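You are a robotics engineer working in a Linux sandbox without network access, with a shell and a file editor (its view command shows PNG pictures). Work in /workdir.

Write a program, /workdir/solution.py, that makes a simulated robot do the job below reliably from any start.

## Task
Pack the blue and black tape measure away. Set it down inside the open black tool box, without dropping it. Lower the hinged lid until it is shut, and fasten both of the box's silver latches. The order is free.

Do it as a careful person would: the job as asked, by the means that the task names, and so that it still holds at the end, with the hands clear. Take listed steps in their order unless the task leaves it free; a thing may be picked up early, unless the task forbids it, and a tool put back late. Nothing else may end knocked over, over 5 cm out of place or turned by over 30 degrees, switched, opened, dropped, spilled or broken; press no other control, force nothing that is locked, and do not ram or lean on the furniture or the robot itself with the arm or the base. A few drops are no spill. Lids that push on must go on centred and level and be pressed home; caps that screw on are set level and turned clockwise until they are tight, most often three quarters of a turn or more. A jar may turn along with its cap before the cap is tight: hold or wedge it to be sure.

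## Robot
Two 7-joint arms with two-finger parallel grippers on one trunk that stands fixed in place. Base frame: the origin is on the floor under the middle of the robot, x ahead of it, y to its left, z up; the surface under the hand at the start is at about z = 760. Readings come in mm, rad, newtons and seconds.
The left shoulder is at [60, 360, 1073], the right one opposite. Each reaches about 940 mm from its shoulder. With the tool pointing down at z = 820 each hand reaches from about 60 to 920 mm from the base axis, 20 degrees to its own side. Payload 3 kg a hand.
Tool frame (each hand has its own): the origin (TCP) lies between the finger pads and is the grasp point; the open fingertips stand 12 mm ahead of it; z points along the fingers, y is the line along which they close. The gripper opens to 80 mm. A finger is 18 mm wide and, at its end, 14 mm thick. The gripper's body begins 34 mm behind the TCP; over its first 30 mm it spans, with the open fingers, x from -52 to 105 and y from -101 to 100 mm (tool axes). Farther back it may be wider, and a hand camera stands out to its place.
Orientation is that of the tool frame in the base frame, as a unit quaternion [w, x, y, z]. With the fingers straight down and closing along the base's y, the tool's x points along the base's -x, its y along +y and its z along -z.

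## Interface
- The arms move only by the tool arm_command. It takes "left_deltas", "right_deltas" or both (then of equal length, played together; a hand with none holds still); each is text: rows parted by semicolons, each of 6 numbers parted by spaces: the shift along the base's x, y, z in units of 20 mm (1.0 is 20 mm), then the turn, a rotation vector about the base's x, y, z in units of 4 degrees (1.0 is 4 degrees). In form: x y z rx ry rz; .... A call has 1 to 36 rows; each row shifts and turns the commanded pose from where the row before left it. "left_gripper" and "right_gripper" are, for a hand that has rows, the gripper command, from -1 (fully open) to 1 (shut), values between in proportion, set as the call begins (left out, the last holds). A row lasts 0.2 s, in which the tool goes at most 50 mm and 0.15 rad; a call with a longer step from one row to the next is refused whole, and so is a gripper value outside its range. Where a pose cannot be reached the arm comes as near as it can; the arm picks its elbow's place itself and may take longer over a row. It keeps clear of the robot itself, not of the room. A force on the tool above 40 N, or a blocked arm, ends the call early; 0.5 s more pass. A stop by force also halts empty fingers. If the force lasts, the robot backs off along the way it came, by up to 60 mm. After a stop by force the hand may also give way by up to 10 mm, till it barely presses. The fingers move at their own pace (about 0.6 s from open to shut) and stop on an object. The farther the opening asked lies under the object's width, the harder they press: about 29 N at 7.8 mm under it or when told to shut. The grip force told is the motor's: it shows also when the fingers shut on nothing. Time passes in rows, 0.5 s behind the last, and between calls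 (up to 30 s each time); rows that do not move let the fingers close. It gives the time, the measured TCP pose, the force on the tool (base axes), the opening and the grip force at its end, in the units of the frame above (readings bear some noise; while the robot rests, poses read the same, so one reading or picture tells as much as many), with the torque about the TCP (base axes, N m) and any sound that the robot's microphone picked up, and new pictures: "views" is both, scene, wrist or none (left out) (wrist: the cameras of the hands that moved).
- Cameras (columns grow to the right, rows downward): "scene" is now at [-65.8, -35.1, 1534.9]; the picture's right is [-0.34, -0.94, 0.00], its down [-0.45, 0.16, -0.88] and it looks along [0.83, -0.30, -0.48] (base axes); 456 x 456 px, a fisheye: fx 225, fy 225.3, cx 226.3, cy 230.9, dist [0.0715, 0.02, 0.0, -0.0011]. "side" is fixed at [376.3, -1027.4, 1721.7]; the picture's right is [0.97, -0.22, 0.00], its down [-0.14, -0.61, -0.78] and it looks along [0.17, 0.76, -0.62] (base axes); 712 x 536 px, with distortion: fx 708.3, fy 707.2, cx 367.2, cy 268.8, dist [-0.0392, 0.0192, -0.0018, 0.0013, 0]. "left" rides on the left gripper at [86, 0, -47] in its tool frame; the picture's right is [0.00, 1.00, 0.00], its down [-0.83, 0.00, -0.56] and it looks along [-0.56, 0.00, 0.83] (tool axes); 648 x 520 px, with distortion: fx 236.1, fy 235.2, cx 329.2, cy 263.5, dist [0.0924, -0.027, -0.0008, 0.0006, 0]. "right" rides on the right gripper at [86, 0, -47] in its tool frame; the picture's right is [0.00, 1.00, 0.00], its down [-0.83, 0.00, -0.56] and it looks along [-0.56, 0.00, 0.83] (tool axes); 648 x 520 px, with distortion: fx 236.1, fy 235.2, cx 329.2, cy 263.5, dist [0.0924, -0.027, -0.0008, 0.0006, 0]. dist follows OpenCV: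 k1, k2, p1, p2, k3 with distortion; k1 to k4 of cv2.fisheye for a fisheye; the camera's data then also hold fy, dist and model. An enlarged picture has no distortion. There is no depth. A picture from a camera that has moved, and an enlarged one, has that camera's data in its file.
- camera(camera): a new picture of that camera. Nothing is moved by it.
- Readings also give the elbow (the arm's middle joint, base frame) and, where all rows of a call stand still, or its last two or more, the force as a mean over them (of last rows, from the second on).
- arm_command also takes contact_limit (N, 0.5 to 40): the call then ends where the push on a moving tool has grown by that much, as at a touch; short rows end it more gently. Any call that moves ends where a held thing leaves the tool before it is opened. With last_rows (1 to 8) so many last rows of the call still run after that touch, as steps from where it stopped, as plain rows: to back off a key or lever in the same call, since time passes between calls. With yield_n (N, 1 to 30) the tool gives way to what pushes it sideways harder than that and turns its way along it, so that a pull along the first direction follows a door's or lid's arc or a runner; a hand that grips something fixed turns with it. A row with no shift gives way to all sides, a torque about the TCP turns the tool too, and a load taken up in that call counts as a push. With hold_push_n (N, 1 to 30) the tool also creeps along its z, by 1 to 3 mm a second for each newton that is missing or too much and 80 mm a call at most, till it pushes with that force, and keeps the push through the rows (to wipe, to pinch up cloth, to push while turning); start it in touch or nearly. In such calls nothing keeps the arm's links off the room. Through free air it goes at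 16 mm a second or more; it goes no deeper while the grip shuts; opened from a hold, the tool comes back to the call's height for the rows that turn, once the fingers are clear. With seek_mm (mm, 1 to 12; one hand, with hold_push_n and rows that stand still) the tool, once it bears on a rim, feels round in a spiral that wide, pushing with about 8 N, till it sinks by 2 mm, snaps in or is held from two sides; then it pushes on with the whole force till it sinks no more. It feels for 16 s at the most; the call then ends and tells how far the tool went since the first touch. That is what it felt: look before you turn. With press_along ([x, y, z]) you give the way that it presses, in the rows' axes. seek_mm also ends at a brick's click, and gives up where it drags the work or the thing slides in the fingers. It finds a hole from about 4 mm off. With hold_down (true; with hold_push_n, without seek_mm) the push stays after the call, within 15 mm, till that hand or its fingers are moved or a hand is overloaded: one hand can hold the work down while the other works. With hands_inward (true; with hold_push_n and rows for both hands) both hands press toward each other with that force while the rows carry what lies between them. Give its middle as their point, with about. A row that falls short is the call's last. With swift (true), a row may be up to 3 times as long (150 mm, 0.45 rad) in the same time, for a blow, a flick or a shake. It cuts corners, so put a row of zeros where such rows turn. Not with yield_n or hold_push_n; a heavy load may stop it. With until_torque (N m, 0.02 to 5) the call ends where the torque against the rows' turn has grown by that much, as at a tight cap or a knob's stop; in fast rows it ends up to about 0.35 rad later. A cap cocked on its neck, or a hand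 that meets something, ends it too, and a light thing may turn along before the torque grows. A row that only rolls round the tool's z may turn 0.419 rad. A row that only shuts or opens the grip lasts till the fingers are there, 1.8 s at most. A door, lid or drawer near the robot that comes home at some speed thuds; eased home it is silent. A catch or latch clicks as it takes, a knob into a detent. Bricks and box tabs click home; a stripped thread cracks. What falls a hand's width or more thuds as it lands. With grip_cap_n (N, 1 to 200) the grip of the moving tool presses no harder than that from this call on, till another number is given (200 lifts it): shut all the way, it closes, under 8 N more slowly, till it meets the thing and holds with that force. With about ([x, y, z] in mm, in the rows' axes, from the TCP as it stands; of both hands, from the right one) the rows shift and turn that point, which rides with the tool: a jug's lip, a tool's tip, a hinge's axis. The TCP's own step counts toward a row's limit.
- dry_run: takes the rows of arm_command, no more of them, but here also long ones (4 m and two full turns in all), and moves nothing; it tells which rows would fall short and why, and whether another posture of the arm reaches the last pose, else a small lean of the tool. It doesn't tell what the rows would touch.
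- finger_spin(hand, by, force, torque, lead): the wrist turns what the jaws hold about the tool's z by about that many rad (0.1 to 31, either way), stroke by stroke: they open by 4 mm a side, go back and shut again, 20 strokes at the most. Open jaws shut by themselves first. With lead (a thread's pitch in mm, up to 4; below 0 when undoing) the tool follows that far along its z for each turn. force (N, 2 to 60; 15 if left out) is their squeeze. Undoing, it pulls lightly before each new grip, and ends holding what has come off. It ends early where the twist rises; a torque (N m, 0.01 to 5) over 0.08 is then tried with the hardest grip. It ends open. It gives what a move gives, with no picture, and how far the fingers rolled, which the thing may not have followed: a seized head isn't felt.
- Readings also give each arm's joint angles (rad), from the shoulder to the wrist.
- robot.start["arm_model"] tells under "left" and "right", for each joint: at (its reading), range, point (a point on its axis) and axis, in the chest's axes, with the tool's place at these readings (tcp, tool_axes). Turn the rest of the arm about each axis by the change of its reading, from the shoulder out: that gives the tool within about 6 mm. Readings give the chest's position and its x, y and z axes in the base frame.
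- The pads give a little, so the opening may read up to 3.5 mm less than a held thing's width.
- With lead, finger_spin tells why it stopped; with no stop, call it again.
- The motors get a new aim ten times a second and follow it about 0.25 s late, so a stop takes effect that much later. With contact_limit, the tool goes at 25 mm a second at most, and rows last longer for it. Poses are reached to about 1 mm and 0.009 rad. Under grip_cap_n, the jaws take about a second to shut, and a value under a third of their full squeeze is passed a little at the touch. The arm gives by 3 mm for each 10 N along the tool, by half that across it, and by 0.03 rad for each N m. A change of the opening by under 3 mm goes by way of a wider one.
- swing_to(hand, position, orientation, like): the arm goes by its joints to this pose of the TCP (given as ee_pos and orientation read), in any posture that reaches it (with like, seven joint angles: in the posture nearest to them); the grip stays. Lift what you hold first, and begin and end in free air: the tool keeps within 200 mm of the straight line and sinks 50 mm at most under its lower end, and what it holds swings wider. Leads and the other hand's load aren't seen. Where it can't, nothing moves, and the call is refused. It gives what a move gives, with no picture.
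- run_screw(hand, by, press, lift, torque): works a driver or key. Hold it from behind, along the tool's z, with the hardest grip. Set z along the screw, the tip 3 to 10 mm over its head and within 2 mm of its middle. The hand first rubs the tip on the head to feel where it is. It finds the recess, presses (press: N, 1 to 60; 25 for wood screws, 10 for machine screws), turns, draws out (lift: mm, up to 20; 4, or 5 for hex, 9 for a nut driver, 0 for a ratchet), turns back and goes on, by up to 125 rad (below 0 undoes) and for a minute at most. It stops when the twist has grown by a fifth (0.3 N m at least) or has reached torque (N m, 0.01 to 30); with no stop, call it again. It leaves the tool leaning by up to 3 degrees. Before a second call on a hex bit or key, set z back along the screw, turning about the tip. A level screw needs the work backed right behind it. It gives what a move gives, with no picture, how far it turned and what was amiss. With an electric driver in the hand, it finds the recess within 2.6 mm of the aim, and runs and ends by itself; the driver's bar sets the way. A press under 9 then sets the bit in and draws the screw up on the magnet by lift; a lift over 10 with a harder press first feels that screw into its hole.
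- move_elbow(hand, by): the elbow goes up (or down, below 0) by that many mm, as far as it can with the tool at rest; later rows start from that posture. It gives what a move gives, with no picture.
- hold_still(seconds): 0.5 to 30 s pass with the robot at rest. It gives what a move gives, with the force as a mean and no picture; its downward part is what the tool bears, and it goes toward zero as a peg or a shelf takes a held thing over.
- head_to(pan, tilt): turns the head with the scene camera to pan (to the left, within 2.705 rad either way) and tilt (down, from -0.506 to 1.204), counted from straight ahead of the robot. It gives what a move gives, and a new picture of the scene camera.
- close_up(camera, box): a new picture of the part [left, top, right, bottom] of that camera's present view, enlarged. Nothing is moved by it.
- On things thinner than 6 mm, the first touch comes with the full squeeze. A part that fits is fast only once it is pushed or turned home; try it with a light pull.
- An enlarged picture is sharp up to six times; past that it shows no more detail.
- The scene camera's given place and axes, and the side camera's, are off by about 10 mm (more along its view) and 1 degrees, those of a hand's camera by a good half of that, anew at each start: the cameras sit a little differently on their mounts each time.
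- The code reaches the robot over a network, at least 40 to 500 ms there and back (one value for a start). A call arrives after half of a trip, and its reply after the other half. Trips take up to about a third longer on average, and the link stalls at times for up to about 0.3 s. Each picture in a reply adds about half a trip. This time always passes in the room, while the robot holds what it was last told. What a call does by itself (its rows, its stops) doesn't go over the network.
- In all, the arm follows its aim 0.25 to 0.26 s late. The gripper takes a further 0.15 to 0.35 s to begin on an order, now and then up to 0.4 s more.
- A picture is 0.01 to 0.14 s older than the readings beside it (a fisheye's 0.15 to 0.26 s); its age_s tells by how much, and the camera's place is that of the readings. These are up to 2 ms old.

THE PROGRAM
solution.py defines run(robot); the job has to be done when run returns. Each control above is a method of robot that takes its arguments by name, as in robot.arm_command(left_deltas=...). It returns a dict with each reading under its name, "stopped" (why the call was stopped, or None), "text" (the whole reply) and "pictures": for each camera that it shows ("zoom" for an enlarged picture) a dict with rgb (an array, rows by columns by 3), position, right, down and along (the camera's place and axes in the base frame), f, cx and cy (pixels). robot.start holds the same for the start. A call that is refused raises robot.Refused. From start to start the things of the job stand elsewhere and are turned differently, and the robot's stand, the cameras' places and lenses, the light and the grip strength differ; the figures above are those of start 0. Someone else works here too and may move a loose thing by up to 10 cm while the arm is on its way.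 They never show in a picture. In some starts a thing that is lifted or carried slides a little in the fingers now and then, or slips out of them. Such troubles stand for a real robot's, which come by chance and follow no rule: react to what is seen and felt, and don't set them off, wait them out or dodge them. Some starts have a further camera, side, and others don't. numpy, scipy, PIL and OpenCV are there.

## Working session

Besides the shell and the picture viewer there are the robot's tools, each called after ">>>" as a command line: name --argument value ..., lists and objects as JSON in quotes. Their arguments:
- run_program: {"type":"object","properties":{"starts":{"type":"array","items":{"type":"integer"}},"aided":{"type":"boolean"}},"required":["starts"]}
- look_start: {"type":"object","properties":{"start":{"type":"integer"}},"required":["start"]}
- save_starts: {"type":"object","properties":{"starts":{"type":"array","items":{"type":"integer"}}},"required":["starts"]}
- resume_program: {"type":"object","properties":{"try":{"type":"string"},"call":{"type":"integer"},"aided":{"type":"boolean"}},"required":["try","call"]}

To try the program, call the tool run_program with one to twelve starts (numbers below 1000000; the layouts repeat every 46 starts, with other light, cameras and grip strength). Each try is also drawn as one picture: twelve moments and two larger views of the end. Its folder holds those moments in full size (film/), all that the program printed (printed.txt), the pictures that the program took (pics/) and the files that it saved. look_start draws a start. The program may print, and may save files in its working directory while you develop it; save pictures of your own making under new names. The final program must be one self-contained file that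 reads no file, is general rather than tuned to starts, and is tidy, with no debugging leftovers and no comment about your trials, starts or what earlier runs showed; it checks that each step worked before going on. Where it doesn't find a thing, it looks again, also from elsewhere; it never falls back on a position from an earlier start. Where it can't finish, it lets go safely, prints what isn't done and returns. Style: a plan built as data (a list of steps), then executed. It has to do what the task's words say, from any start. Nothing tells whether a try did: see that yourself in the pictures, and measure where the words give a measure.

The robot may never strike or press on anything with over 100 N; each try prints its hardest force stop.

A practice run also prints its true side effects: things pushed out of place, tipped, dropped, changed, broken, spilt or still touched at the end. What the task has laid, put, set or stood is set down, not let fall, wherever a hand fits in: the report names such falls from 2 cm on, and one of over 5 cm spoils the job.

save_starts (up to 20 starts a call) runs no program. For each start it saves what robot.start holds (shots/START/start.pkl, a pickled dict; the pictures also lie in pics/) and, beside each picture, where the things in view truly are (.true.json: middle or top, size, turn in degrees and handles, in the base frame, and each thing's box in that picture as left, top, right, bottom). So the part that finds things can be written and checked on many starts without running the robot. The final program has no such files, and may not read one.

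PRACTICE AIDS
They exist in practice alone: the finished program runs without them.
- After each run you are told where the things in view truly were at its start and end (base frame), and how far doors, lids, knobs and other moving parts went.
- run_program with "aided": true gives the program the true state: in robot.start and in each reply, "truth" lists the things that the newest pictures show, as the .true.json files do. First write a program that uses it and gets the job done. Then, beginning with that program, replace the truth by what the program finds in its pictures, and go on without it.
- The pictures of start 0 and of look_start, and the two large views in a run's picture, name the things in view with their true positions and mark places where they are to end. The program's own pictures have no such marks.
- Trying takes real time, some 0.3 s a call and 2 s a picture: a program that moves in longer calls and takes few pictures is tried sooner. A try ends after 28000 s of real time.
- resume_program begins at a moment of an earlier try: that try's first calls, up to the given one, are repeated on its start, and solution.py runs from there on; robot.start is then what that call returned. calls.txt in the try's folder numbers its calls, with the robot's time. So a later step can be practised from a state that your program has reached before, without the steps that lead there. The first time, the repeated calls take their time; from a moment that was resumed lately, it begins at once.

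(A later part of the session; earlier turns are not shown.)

>>> run_program --starts '[350888,567506,575008,199608,300315,75192,137616,215496,382201,772468,324846,613222]'

```text
start 350888: the program ran to its end; ended at 444 s after 201 calls; force stops 0; side effects: none; picture: runs/039_start350888/film.png
truly, at the start (base frame, mm): tape measure middle [712.0, -370.0, 793.0], turned 82.0 degrees; tool box middle [749.0, 85.0, 821.0], turned -88.0 degrees; tool box lid middle [924.0, 90.0, 978.0], turned to 105.0 degrees (shut 0.0, open 105.0); left tool box latch middle [611.0, 194.0, 855.0], turned to 90.0 degrees (shut 0.0, open 90.0); right tool box latch middle [617.0, -30.0, 855.0], turned to 90.0 degrees (shut 0.0, open 90.0)
truly, at the end (base frame, mm): tape measure middle [782.0, 14.0, 797.0], turned 32.0 degrees; tool box middle [747.0, 78.0, 821.0], turned -88.0 degrees; tool box lid middle [745.0, 78.0, 926.0], turned to -0.0 degrees (shut 0.0, open 105.0); left tool box latch middle [626.0, 187.0, 884.0], turned to 0.0 degrees (shut 0.0, open 90.0); right tool box latch middle [633.0, -37.0, 884.0], turned to 0.0 degrees (shut 0.0, open 90.0)
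truly, parts that move: tool box lid turns from 0 (shut) to 105 (open) degrees: 105 at the start, -0 to 105 on the way, -0 at the end; left tool box latch turns from 0 (shut) to 90 (open) degrees: 90 at the start, 0 to 90 on the way, 0 at the end; right tool box latch turns from 0 (shut) to 90 (open) degrees: 90 at the start, 0 to 90 on the way, 0 at the end; degreaser bottle trigger turns from 0 (shut) to 20 (open) degrees: -0 at the start, -0 to -0 on the way, -0 at the end; bend key slides from 0 (shut) to 5 (open) mm: -0 at the start, -0 to -0 on the way, -0 at the end; parts scale tare button slides from 0 (shut) to 2 (open) mm: -0 at the start, -0 to -0 on the way, -0 at the end; belt run key slides from 0 (shut) to 5 (open) mm: -0 at the start, -0 to -0 on the way, -0 at the end; control switch turns from -45 (shut) to 45 (open) degrees: 45 at the start, 45 to 45 on the way, 45 at the end

start 567506: the program ran to its end; ended at 339 s after 154 calls; force stops 0; side effects: none; picture: runs/039_start567506/film.png
truly, at the start (base frame, mm): tape measure middle [655.0, -432.0, 793.0], turned -98.0 degrees; tool box middle [692.0, 156.0, 821.0], turned -81.0 degrees; tool box lid middle [864.0, 183.0, 978.0], turned to 105.0 degrees (shut 0.0, open 105.0); left tool box latch middle [541.0, 245.0, 855.0], turned to 90.0 degrees (shut 0.0, open 90.0); right tool box latch middle [576.0, 24.0, 855.0], turned to 90.0 degrees (shut 0.0, open 90.0)
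truly, at the end (base frame, mm): tape measure middle [674.0, 88.0, 797.0], turned 8.0 degrees; tool box middle [695.0, 157.0, 821.0], turned -82.0 degrees; tool box lid middle [693.0, 157.0, 926.0], turned to -0.0 degrees (shut 0.0, open 105.0); left tool box latch middle [563.0, 251.0, 884.0], turned to 0.0 degrees (shut 0.0, open 90.0); right tool box latch middle [594.0, 30.0, 884.0], turned to 0.0 degrees (shut 0.0, open 90.0)
truly, parts that move: tool box lid turns from 0 (shut) to 105 (open) degrees: 105 at the start, -0 to 105 on the way, -0 at the end; left tool box latch turns from 0 (shut) to 90 (open) degrees: 90 at the start, 0 to 90 on the way, 0 at the end; right tool box latch turns from 0 (shut) to 90 (open) degrees: 90 at the start, -0 to 90 on the way, 0 at the end; degreaser bottle trigger turns from 0 (shut) to 20 (open) degrees: -0 at the start, -0 to -0 on the way, -0 at the end; bend key slides from 0 (shut) to 5 (open) mm: -0 at the start, -0 to -0 on the way, -0 at the end; belt run key slides from 0 (shut) to 5 (open) mm: -0 at the start, -0 to -0 on the way, -0 at the end; parts scale tare button slides from 0 (shut) to 2 (open) mm: -0 at the start, -0 to -0 on the way, -0 at the end; control switch turns from -45 (shut) to 45 (open) degrees: 45 at the start, 45 to 45 on the way, 45 at the end

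start 575008: the program ran to its end; ended at 476 s after 215 calls; force stops 0; side effects: none; picture: runs/039_start575008/film.png
truly, at the start (base frame, mm): tape measure middle [645.0, -423.0, 793.0], turned -49.0 degrees; tool box middle [761.0, 118.0, 821.0], turned -93.0 degrees; tool box lid middle [936.0, 110.0, 978.0], turned to 105.0 degrees (shut 0.0, open 105.0); left tool box latch middle [631.0, 236.0, 855.0], turned to 90.0 degrees (shut 0.0, open 90.0); right tool box latch middle [621.0, 12.0, 855.0], turned to 90.0 degrees (shut 0.0, open 90.0)
truly, at the end (base frame, mm): tape measure middle [742.0, 56.0, 797.0], turned 176.0 degrees; tool box middle [759.0, 122.0, 821.0], turned -94.0 degrees; tool box lid middle [757.0, 122.0, 926.0], turned to -0.0 degrees (shut 0.0, open 105.0); left tool box latch middle [648.0, 241.0, 884.0], turned to 0.0 degrees (shut 0.0, open 90.0); right tool box latch middle [634.0, 18.0, 884.0], turned to 0.0 degrees (shut 0.0, open 90.0)
truly, parts that move: tool box lid turns from 0 (shut) to 105 (open) degrees: 105 at the start, -0 to 105 on the way, -0 at the end; left tool box latch turns from 0 (shut) to 90 (open) degrees: 90 at the start, 0 to 90 on the way, 0 at the end; right tool box latch turns from 0 (shut) to 90 (open) degrees: 90 at the start, 0 to 90 on the way, 0 at the end; degreaser bottle trigger turns from 0 (shut) to 20 (open) degrees: -0 at the start, -0 to -0 on the way, -0 at the end; bend key slides from 0 (shut) to 5 (open) mm: -0 at the start, -0 to -0 on the way, -0 at the end; belt run key slides from 0 (shut) to 5 (open) mm: -0 at the start, -0 to -0 on the way, -0 at the end; parts scale tare button slides from 0 (shut) to 2 (open) mm: -0 at the start, -0 to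 -0 on the way, -0 at the end; belt stop key slides from 0 (shut) to 5 (open) mm: -0 at the start, -0 to -0 on the way, -0 at the end

start 199608: the program ran to its end; ended at 485 s after 229 calls; force stops 0; side effects: none; picture: runs/039_start199608/film.png
truly, at the start (base frame, mm): tape measure middle [751.0, -374.0, 793.0], turned -18.0 degrees; tool box middle [696.0, 233.0, 821.0], turned 98.0 degrees; tool box lid middle [523.0, 207.0, 978.0], turned to 105.0 degrees (shut 0.0, open 105.0); left tool box latch middle [846.0, 142.0, 855.0], turned to 90.0 degrees (shut 0.0, open 90.0); right tool box latch middle [813.0, 363.0, 855.0], turned to 90.0 degrees (shut 0.0, open 90.0)
truly, at the end (base frame, mm): tape measure middle [670.0, 157.0, 797.0], turned 154.0 degrees; tool box middle [695.0, 223.0, 821.0], turned 94.0 degrees; tool box lid middle [698.0, 224.0, 926.0], turned to -0.0 degrees (shut 0.0, open 105.0); left tool box latch middle [821.0, 120.0, 884.0], turned to 0.0 degrees (shut 0.0, open 90.0); right tool box latch middle [805.0, 344.0, 884.0], turned to 0.0 degrees (shut 0.0, open 90.0)
truly, parts that move: tool box lid turns from 0 (shut) to 105 (open) degrees: 105 at the start, -0 to 105 on the way, -0 at the end; left tool box latch turns from 0 (shut) to 90 (open) degrees: 90 at the start, 0 to 90 on the way, 0 at the end; right tool box latch turns from 0 (shut) to 90 (open) degrees: 90 at the start, -0 to 90 on the way, 0 at the end; degreaser bottle trigger turns from 0 (shut) to 20 (open) degrees: -0 at the start, -0 to -0 on the way, -0 at the end; gauge slider slides from 0 (shut) to 98 (open) mm: 0 at the start, 0 to 0 on the way, 0 at the end; bend key slides from 0 (shut) to 5 (open) mm: -0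 at the start, -0 to -0 on the way, -0 at the end; belt run key slides from 0 (shut) to 5 (open) mm: -0 at the start, -0 to -0 on the way, -0 at the end; belt stop key slides from 0 (shut) to 5 (open) mm: -0 at the start, -0 to -0 on the way, -0 at the end

start 300315: the program ran to its end; ended at 550 s after 217 calls; force stops 0; side effects: none; picture: runs/039_start300315/film.png
truly, at the start (base frame, mm): tape measure middle [687.0, -174.0, 793.0], turned 78.0 degrees; tool box middle [681.0, 156.0, 821.0], turned 85.0 degrees; tool box lid middle [507.0, 171.0, 978.0], turned to 105.0 degrees (shut 0.0, open 105.0); left tool box latch middle [806.0, 32.0, 855.0], turned to 90.0 degrees (shut 0.0, open 90.0); right tool box latch middle [825.0, 256.0, 855.0], turned to 90.0 degrees (shut 0.0, open 90.0)
truly, at the end (base frame, mm): tape measure middle [647.0, 95.0, 797.0], turned 133.0 degrees; tool box middle [681.0, 157.0, 821.0], turned 87.0 degrees; tool box lid middle [683.0, 157.0, 926.0], turned to -0.0 degrees (shut 0.0, open 105.0); left tool box latch middle [794.0, 40.0, 884.0], turned to 0.0 degrees (shut 0.0, open 90.0); right tool box latch middle [804.0, 263.0, 884.0], turned to 0.0 degrees (shut 0.0, open 90.0)
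truly, parts that move: tool box lid turns from 0 (shut) to 105 (open) degrees: 105 at the start, -0 to 105 on the way, -0 at the end; left tool box latch turns from 0 (shut) to 90 (open) degrees: 90 at the start, 0 to 90 on the way, 0 at the end; right tool box latch turns from 0 (shut) to 90 (open) degrees: 90 at the start, 0 to 90 on the way, 0 at the end; degreaser bottle trigger turns from 0 (shut) to 20 (open) degrees: -0 at the start, -0 to -0 on the way, -0 at the end; bend key slides from 0 (shut) to 5 (open) mm: -0 at the start, -0 to -0 on the way, -0 at the end; parts scale tare button slides from 0 (shut) to 2 (open) mm: -0 at the start, -0 to -0 on the way, -0 at the end; gauge slider slides from 0 (shut) to 98 (open) mm: 0 at the start, 0 to 0 on the way, 0 at the end; belt run key slides from 0 (shut) to 5 (open) mm: -0 at the start, -0 to -0 on the way, -0 at the end

start 75192: the program ran to its end; ended at 523 s after 233 calls; force stops 0; side effects: none; picture: runs/039_start75192/film.png
truly, at the start (base frame, mm): tape measure middle [783.0, -402.0, 793.0], turned -15.0 degrees; tool box middle [737.0, 204.0, 821.0], turned 90.0 degrees; tool box lid middle [562.0, 202.0, 978.0], turned to 105.0 degrees (shut 0.0, open 105.0); left tool box latch middle [873.0, 93.0, 855.0], turned to 90.0 degrees (shut 0.0, open 90.0); right tool box latch middle [871.0, 317.0, 855.0], turned to 90.0 degrees (shut 0.0, open 90.0)
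truly, at the end (base frame, mm): tape measure middle [692.0, 166.0, 797.0], turned 150.0 degrees; tool box middle [734.0, 194.0, 821.0], turned 90.0 degrees; tool box lid middle [736.0, 194.0, 926.0], turned to -0.0 degrees (shut 0.0, open 105.0); left tool box latch middle [853.0, 83.0, 884.0], turned to 0.0 degrees (shut 0.0, open 90.0); right tool box latch middle [851.0, 307.0, 884.0], turned to 0.0 degrees (shut 0.0, open 90.0)
truly, parts that move: tool box lid turns from 0 (shut) to 105 (open) degrees: 105 at the start, -0 to 105 on the way, -0 at the end; left tool box latch turns from 0 (shut) to 90 (open) degrees: 90 at the start, 0 to 90 on the way, 0 at the end; right tool box latch turns from 0 (shut) to 90 (open) degrees: 90 at the start, 0 to 90 on the way, 0 at the end; degreaser bottle trigger turns from 0 (shut) to 20 (open) degrees: -0 at the start, -0 to -0 on the way, -0 at the end; gauge slider slides from 0 (shut) to 98 (open) mm: 0 at the start, 0 to 0 on the way, 0 at the end; parts scale tare button slides from 0 (shut) to 2 (open) mm: -0 at the start, -0 to -0 on the way, -0 at the end; bend key slides from 0 (shut) to 5 (open) mm: -0 at the start, -0 to -0 on the way, -0 at the end; control switch turns from -45 (shut) to 45 (open) degrees: 45 at the start, 45 to 45 on the way, 45 at the end

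start 137616: the program ran to its end; ended at 509 s after 229 calls; force stops 0; side effects: none; picture: runs/039_start137616/film.png
truly, at the start (base frame, mm): tape measure middle [725.0, -493.0, 793.0], turned 89.0 degrees; tool box middle [718.0, 235.0, 821.0], turned 94.0 degrees; tool box lid middle [544.0, 224.0, 978.0], turned to 105.0 degrees (shut 0.0, open 105.0); left tool box latch middle [860.0, 132.0, 855.0], turned to 90.0 degrees (shut 0.0, open 90.0); right tool box latch middle [846.0, 355.0, 855.0], turned to 90.0 degrees (shut 0.0, open 90.0)
truly, at the end (base frame, mm): tape measure middle [677.0, 199.0, 797.0], turned 154.0 degrees; tool box middle [717.0, 230.0, 821.0], turned 94.0 degrees; tool box lid middle [719.0, 230.0, 926.0], turned to -0.0 degrees (shut 0.0, open 105.0); left tool box latch middle [842.0, 126.0, 884.0], turned to 0.0 degrees (shut 0.0, open 90.0); right tool box latch middle [827.0, 349.0, 884.0], turned to 0.0 degrees (shut 0.0, open 90.0)
truly, parts that move: tool box lid turns from 0 (shut) to 105 (open) degrees: 105 at the start, -0 to 105 on the way, -0 at the end; left tool box latch turns from 0 (shut) to 90 (open) degrees: 90 at the start, 0 to 90 on the way, 0 at the end; right tool box latch turns from 0 (shut) to 90 (open) degrees: 90 at the start, -0 to 90 on the way, 0 at the end; gauge slider slides from 0 (shut) to 98 (open) mm: 0 at the start, 0 to 0 on the way, 0 at the end; bend key slides from 0 (shut) to 5 (open) mm: -0 at the start, -0 to -0 on the way, -0 at the end; parts scale tare button slides from 0 (shut) to 2 (open) mm: -0 at the start, -0 to -0 on the way, -0 at the end; belt run key slides from 0 (shut) to 5 (open) mm: -0 at the start, -0 to -0 on the way, -0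 at the end; control switch turns from -45 (shut) to 45 (open) degrees: 45 at the start, 45 to 45 on the way, 45 at the end

start 215496: the program ran to its end; ended at 424 s after 165 calls; force stops 0; side effects: none; picture: runs/039_start215496/film.png
truly, at the start (base frame, mm): tape measure middle [778.0, -197.0, 793.0], turned -122.0 degrees; tool box middle [725.0, 178.0, 821.0], turned -103.0 degrees; tool box lid middle [895.0, 140.0, 978.0], turned to 105.0 degrees (shut 0.0, open 105.0); left tool box latch middle [618.0, 317.0, 855.0], turned to 90.0 degrees (shut 0.0, open 90.0); right tool box latch middle [569.0, 98.0, 855.0], turned to 90.0 degrees (shut 0.0, open 90.0)
truly, at the end (base frame, mm): tape measure middle [743.0, 108.0, 797.0], turned -163.0 degrees; tool box middle [727.0, 178.0, 821.0], turned -103.0 degrees; tool box lid middle [725.0, 179.0, 926.0], turned to -0.0 degrees (shut 0.0, open 105.0); left tool box latch middle [637.0, 313.0, 884.0], turned to 0.0 degrees (shut 0.0, open 90.0); right tool box latch middle [587.0, 95.0, 884.0], turned to 0.0 degrees (shut 0.0, open 90.0)
truly, parts that move: tool box lid turns from 0 (shut) to 105 (open) degrees: 105 at the start, -0 to 105 on the way, -0 at the end; left tool box latch turns from 0 (shut) to 90 (open) degrees: 90 at the start, 0 to 90 on the way, 0 at the end; right tool box latch turns from 0 (shut) to 90 (open) degrees: 90 at the start, 0 to 90 on the way, 0 at the end; degreaser bottle trigger turns from 0 (shut) to 20 (open) degrees: -0 at the start, -0 to -0 on the way, -0 at the end; bend key slides from 0 (shut) to 5 (open) mm: -0 at the start, -0 to -0 on the way, -0 at the end; parts scale tare button slides from 0 (shut) to 2 (open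) mm: -0 at the start, -0 to -0 on the way, -0 at the end; belt run key slides from 0 (shut) to 5 (open) mm: -0 at the start, -0 to -0 on the way, -0 at the end; gauge slider slides from 0 (shut) to 98 (open) mm: 0 at the start, 0 to 0 on the way, 0 at the end

start 382201: the program ran to its end; ended at 532 s after 221 calls; force stops 0; side effects: none; picture: runs/039_start382201/film.png
truly, at the start (base frame, mm): tape measure middle [819.0, -374.0, 793.0], turned -174.0 degrees; tool box middle [681.0, 103.0, 821.0], turned 81.0 degrees; tool box lid middle [509.0, 131.0, 978.0], turned to 105.0 degrees (shut 0.0, open 105.0); left tool box latch middle [796.0, -29.0, 855.0], turned to 90.0 degrees (shut 0.0, open 90.0); right tool box latch middle [832.0, 192.0, 855.0], turned to 90.0 degrees (shut 0.0, open 90.0)
truly, at the end (base frame, mm): tape measure middle [631.0, 77.0, 797.0], turned -40.0 degrees; tool box middle [680.0, 99.0, 821.0], turned 80.0 degrees; tool box lid middle [682.0, 99.0, 926.0], turned to -0.0 degrees (shut 0.0, open 105.0); left tool box latch middle [777.0, -31.0, 884.0], turned to 0.0 degrees (shut 0.0, open 90.0); right tool box latch middle [815.0, 190.0, 884.0], turned to 0.0 degrees (shut 0.0, open 90.0)
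truly, parts that move: tool box lid turns from 0 (shut) to 105 (open) degrees: 105 at the start, -0 to 105 on the way, -0 at the end; left tool box latch turns from 0 (shut) to 90 (open) degrees: 90 at the start, 0 to 90 on the way, 0 at the end; right tool box latch turns from 0 (shut) to 90 (open) degrees: 90 at the start, -0 to 90 on the way, 0 at the end; degreaser bottle trigger turns from 0 (shut) to 20 (open) degrees: -0 at the start, -0 to -0 on the way, -0 at the end; bend key slides from 0 (shut) to 5 (open) mm: -0 at the start, -0 to -0 on the way, -0 at the end; parts scale tare button slides from 0 (shut) to 2 (open) mm: -0 at the start, -0 to -0 on the way, -0 at the end; belt run key slides from 0 (shut) to 5 (open) mm: -0 at the start, -0 to -0 on the way, -0 at the end; control switch turns from -45 (shut) to 45 (open) degrees: 45 at the start, 45 to 45 on the way, 45 at the end

start 772468: the program ran to its end; ended at 504 s after 221 calls; force stops 0; side effects: none; picture: runs/039_start772468/film.png
truly, at the start (base frame, mm): tape measure middle [734.0, -443.0, 793.0], turned -74.0 degrees; tool box middle [657.0, 191.0, 821.0], turned -92.0 degrees; tool box lid middle [832.0, 186.0, 978.0], turned to 105.0 degrees (shut 0.0, open 105.0); left tool box latch middle [526.0, 307.0, 855.0], turned to 90.0 degrees (shut 0.0, open 90.0); right tool box latch middle [519.0, 83.0, 855.0], turned to 90.0 degrees (shut 0.0, open 90.0)
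truly, at the end (base frame, mm): tape measure middle [653.0, 101.0, 797.0], turned -47.0 degrees; tool box middle [657.0, 187.0, 821.0], turned -92.0 degrees; tool box lid middle [655.0, 187.0, 926.0], turned to -0.0 degrees (shut 0.0, open 105.0); left tool box latch middle [542.0, 302.0, 884.0], turned to 0.0 degrees (shut 0.0, open 90.0); right tool box latch middle [535.0, 78.0, 884.0], turned to 0.0 degrees (shut 0.0, open 90.0)
truly, parts that move: tool box lid turns from 0 (shut) to 105 (open) degrees: 105 at the start, -0 to 105 on the way, -0 at the end; left tool box latch turns from 0 (shut) to 90 (open) degrees: 90 at the start, 0 to 90 on the way, 0 at the end; right tool box latch turns from 0 (shut) to 90 (open) degrees: 90 at the start, 0 to 90 on the way, 0 at the end; degreaser bottle trigger turns from 0 (shut) to 20 (open) degrees: -0 at the start, -0 to -0 on the way, -0 at the end; bend key slides from 0 (shut) to 5 (open) mm: -0 at the start, -0 to -0 on the way, -0 at the end; belt run key slides from 0 (shut) to 5 (open) mm: -0 at the start, -0 to -0 on the way, -0 at the end; parts scale tare button slides from 0 (shut) to 2 (open) mm: -0 at the start, -0 to -0 on the way, -0 at the end; control switch turns from -45 (shut) to 45 (open) degrees: 45 at the start, 45 to 45 on the way, 45 at the end

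start 324846: the program ran to its end; ended at 567 s after 253 calls; force stops 0; side effects: none; picture: runs/039_start324846/film.png
truly, at the start (base frame, mm): tape measure middle [763.0, -287.0, 793.0], turned 72.0 degrees; tool box middle [706.0, 204.0, 821.0], turned 93.0 degrees; tool box lid middle [532.0, 193.0, 978.0], turned to 105.0 degrees (shut 0.0, open 105.0); left tool box latch middle [847.0, 100.0, 855.0], turned to 90.0 degrees (shut 0.0, open 90.0); right tool box latch middle [834.0, 324.0, 855.0], turned to 90.0 degrees (shut 0.0, open 90.0)
truly, at the end (base frame, mm): tape measure middle [674.0, 141.0, 797.0], turned 138.0 degrees; tool box middle [705.0, 204.0, 821.0], turned 93.0 degrees; tool box lid middle [707.0, 204.0, 926.0], turned to -0.0 degrees (shut 0.0, open 105.0); left tool box latch middle [829.0, 98.0, 884.0], turned to 0.0 degrees (shut 0.0, open 90.0); right tool box latch middle [817.0, 322.0, 884.0], turned to 0.0 degrees (shut 0.0, open 90.0)
truly, parts that move: tool box lid turns from 0 (shut) to 105 (open) degrees: 105 at the start, -0 to 105 on the way, -0 at the end; left tool box latch turns from 0 (shut) to 90 (open) degrees: 90 at the start, 0 to 90 on the way, 0 at the end; right tool box latch turns from 0 (shut) to 90 (open) degrees: 90 at the start, 0 to 90 on the way, 0 at the end; bend key slides from 0 (shut) to 5 (open) mm: -0 at the start, -0 to -0 on the way, -0 at the end; belt run key slides from 0 (shut) to 5 (open) mm: -0 at the start, -0 to -0 on the way, -0 at the end; parts scale tare button slides from 0 (shut) to 2 (open) mm: -0 at the start, -0 to -0 on the way, -0 at the end; gauge slider slides from 0 (shut) to 98 (open) mm: 0 at the start, 0 to 0 on the way, 0 at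 the end; control switch turns from -45 (shut) to 45 (open) degrees: 45 at the start, 45 to 45 on the way, 45 at the end

start 613222: the program ran to its end; ended at 396 s after 181 calls; force stops 0; side effects: none; picture: runs/039_start613222/film.png
truly, at the start (base frame, mm): tape measure middle [851.0, -325.0, 793.0], turned -128.0 degrees; tool box middle [777.0, 37.0, 821.0], turned -95.0 degrees; tool box lid middle [951.0, 21.0, 978.0], turned to 105.0 degrees (shut 0.0, open 105.0); left tool box latch middle [653.0, 161.0, 855.0], turned to 90.0 degrees (shut 0.0, open 90.0); right tool box latch middle [632.0, -62.0, 855.0], turned to 90.0 degrees (shut 0.0, open 90.0)
truly, at the end (base frame, mm): tape measure middle [783.0, -38.0, 797.0], turned -159.0 degrees; tool box middle [758.0, 29.0, 821.0], turned -98.0 degrees; tool box lid middle [756.0, 30.0, 926.0], turned to -0.0 degrees (shut 0.0, open 105.0); left tool box latch middle [658.0, 158.0, 884.0], turned to 0.0 degrees (shut 0.0, open 90.0); right tool box latch middle [625.0, -64.0, 884.0], turned to 0.0 degrees (shut 0.0, open 90.0)
truly, parts that move: tool box lid turns from 0 (shut) to 105 (open) degrees: 105 at the start, -0 to 105 on the way, -0 at the end; left tool box latch turns from 0 (shut) to 90 (open) degrees: 90 at the start, 0 to 90 on the way, 0 at the end; right tool box latch turns from 0 (shut) to 90 (open) degrees: 90 at the start, 0 to 90 on the way, 0 at the end; degreaser bottle trigger turns from 0 (shut) to 20 (open) degrees: -0 at the start, -0 to -0 on the way, -0 at the end; parts scale tare button slides from 0 (shut) to 2 (open) mm: -0 at the start, -0 to -0 on the way, -0 at the end; bend key slides from 0 (shut) to 5 (open) mm: -0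 at the start, -0 to -0 on the way, -0 at the end; gauge slider slides from 0 (shut) to 98 (open) mm: 0 at the start, 0 to 0 on the way, 0 at the end; control switch turns from -45 (shut) to 45 (open) degrees: 45 at the start, 45 to 45 on the way, 45 at the end
```

```bash
cd /workdir && md5sum solution.py runs/039_start613222/solution.py runs/038_start948122/solution.py && cat runs/03[89]*/printed.txt | wc -c && grep -n "print(" solution.py && grep -n -i "open(\|truth\|pickle\|trial\|debug\|INJ" solution.py
```

```text
00f46b297aa89ac79ab7741c77ecbac2  solution.py
00f46b297aa89ac79ab7741c77ecbac2  runs/039_start613222/solution.py
00f46b297aa89ac79ab7741c77ecbac2  runs/038_start948122/solution.py
0
1390:                print("Not done: the tape measure was not set down; it fell into the box and cannot be taken up again.")
1557:            print(f"Could not {step.name}: {failure}.")
1562:            print(f"Not done: {step.name}.")
```

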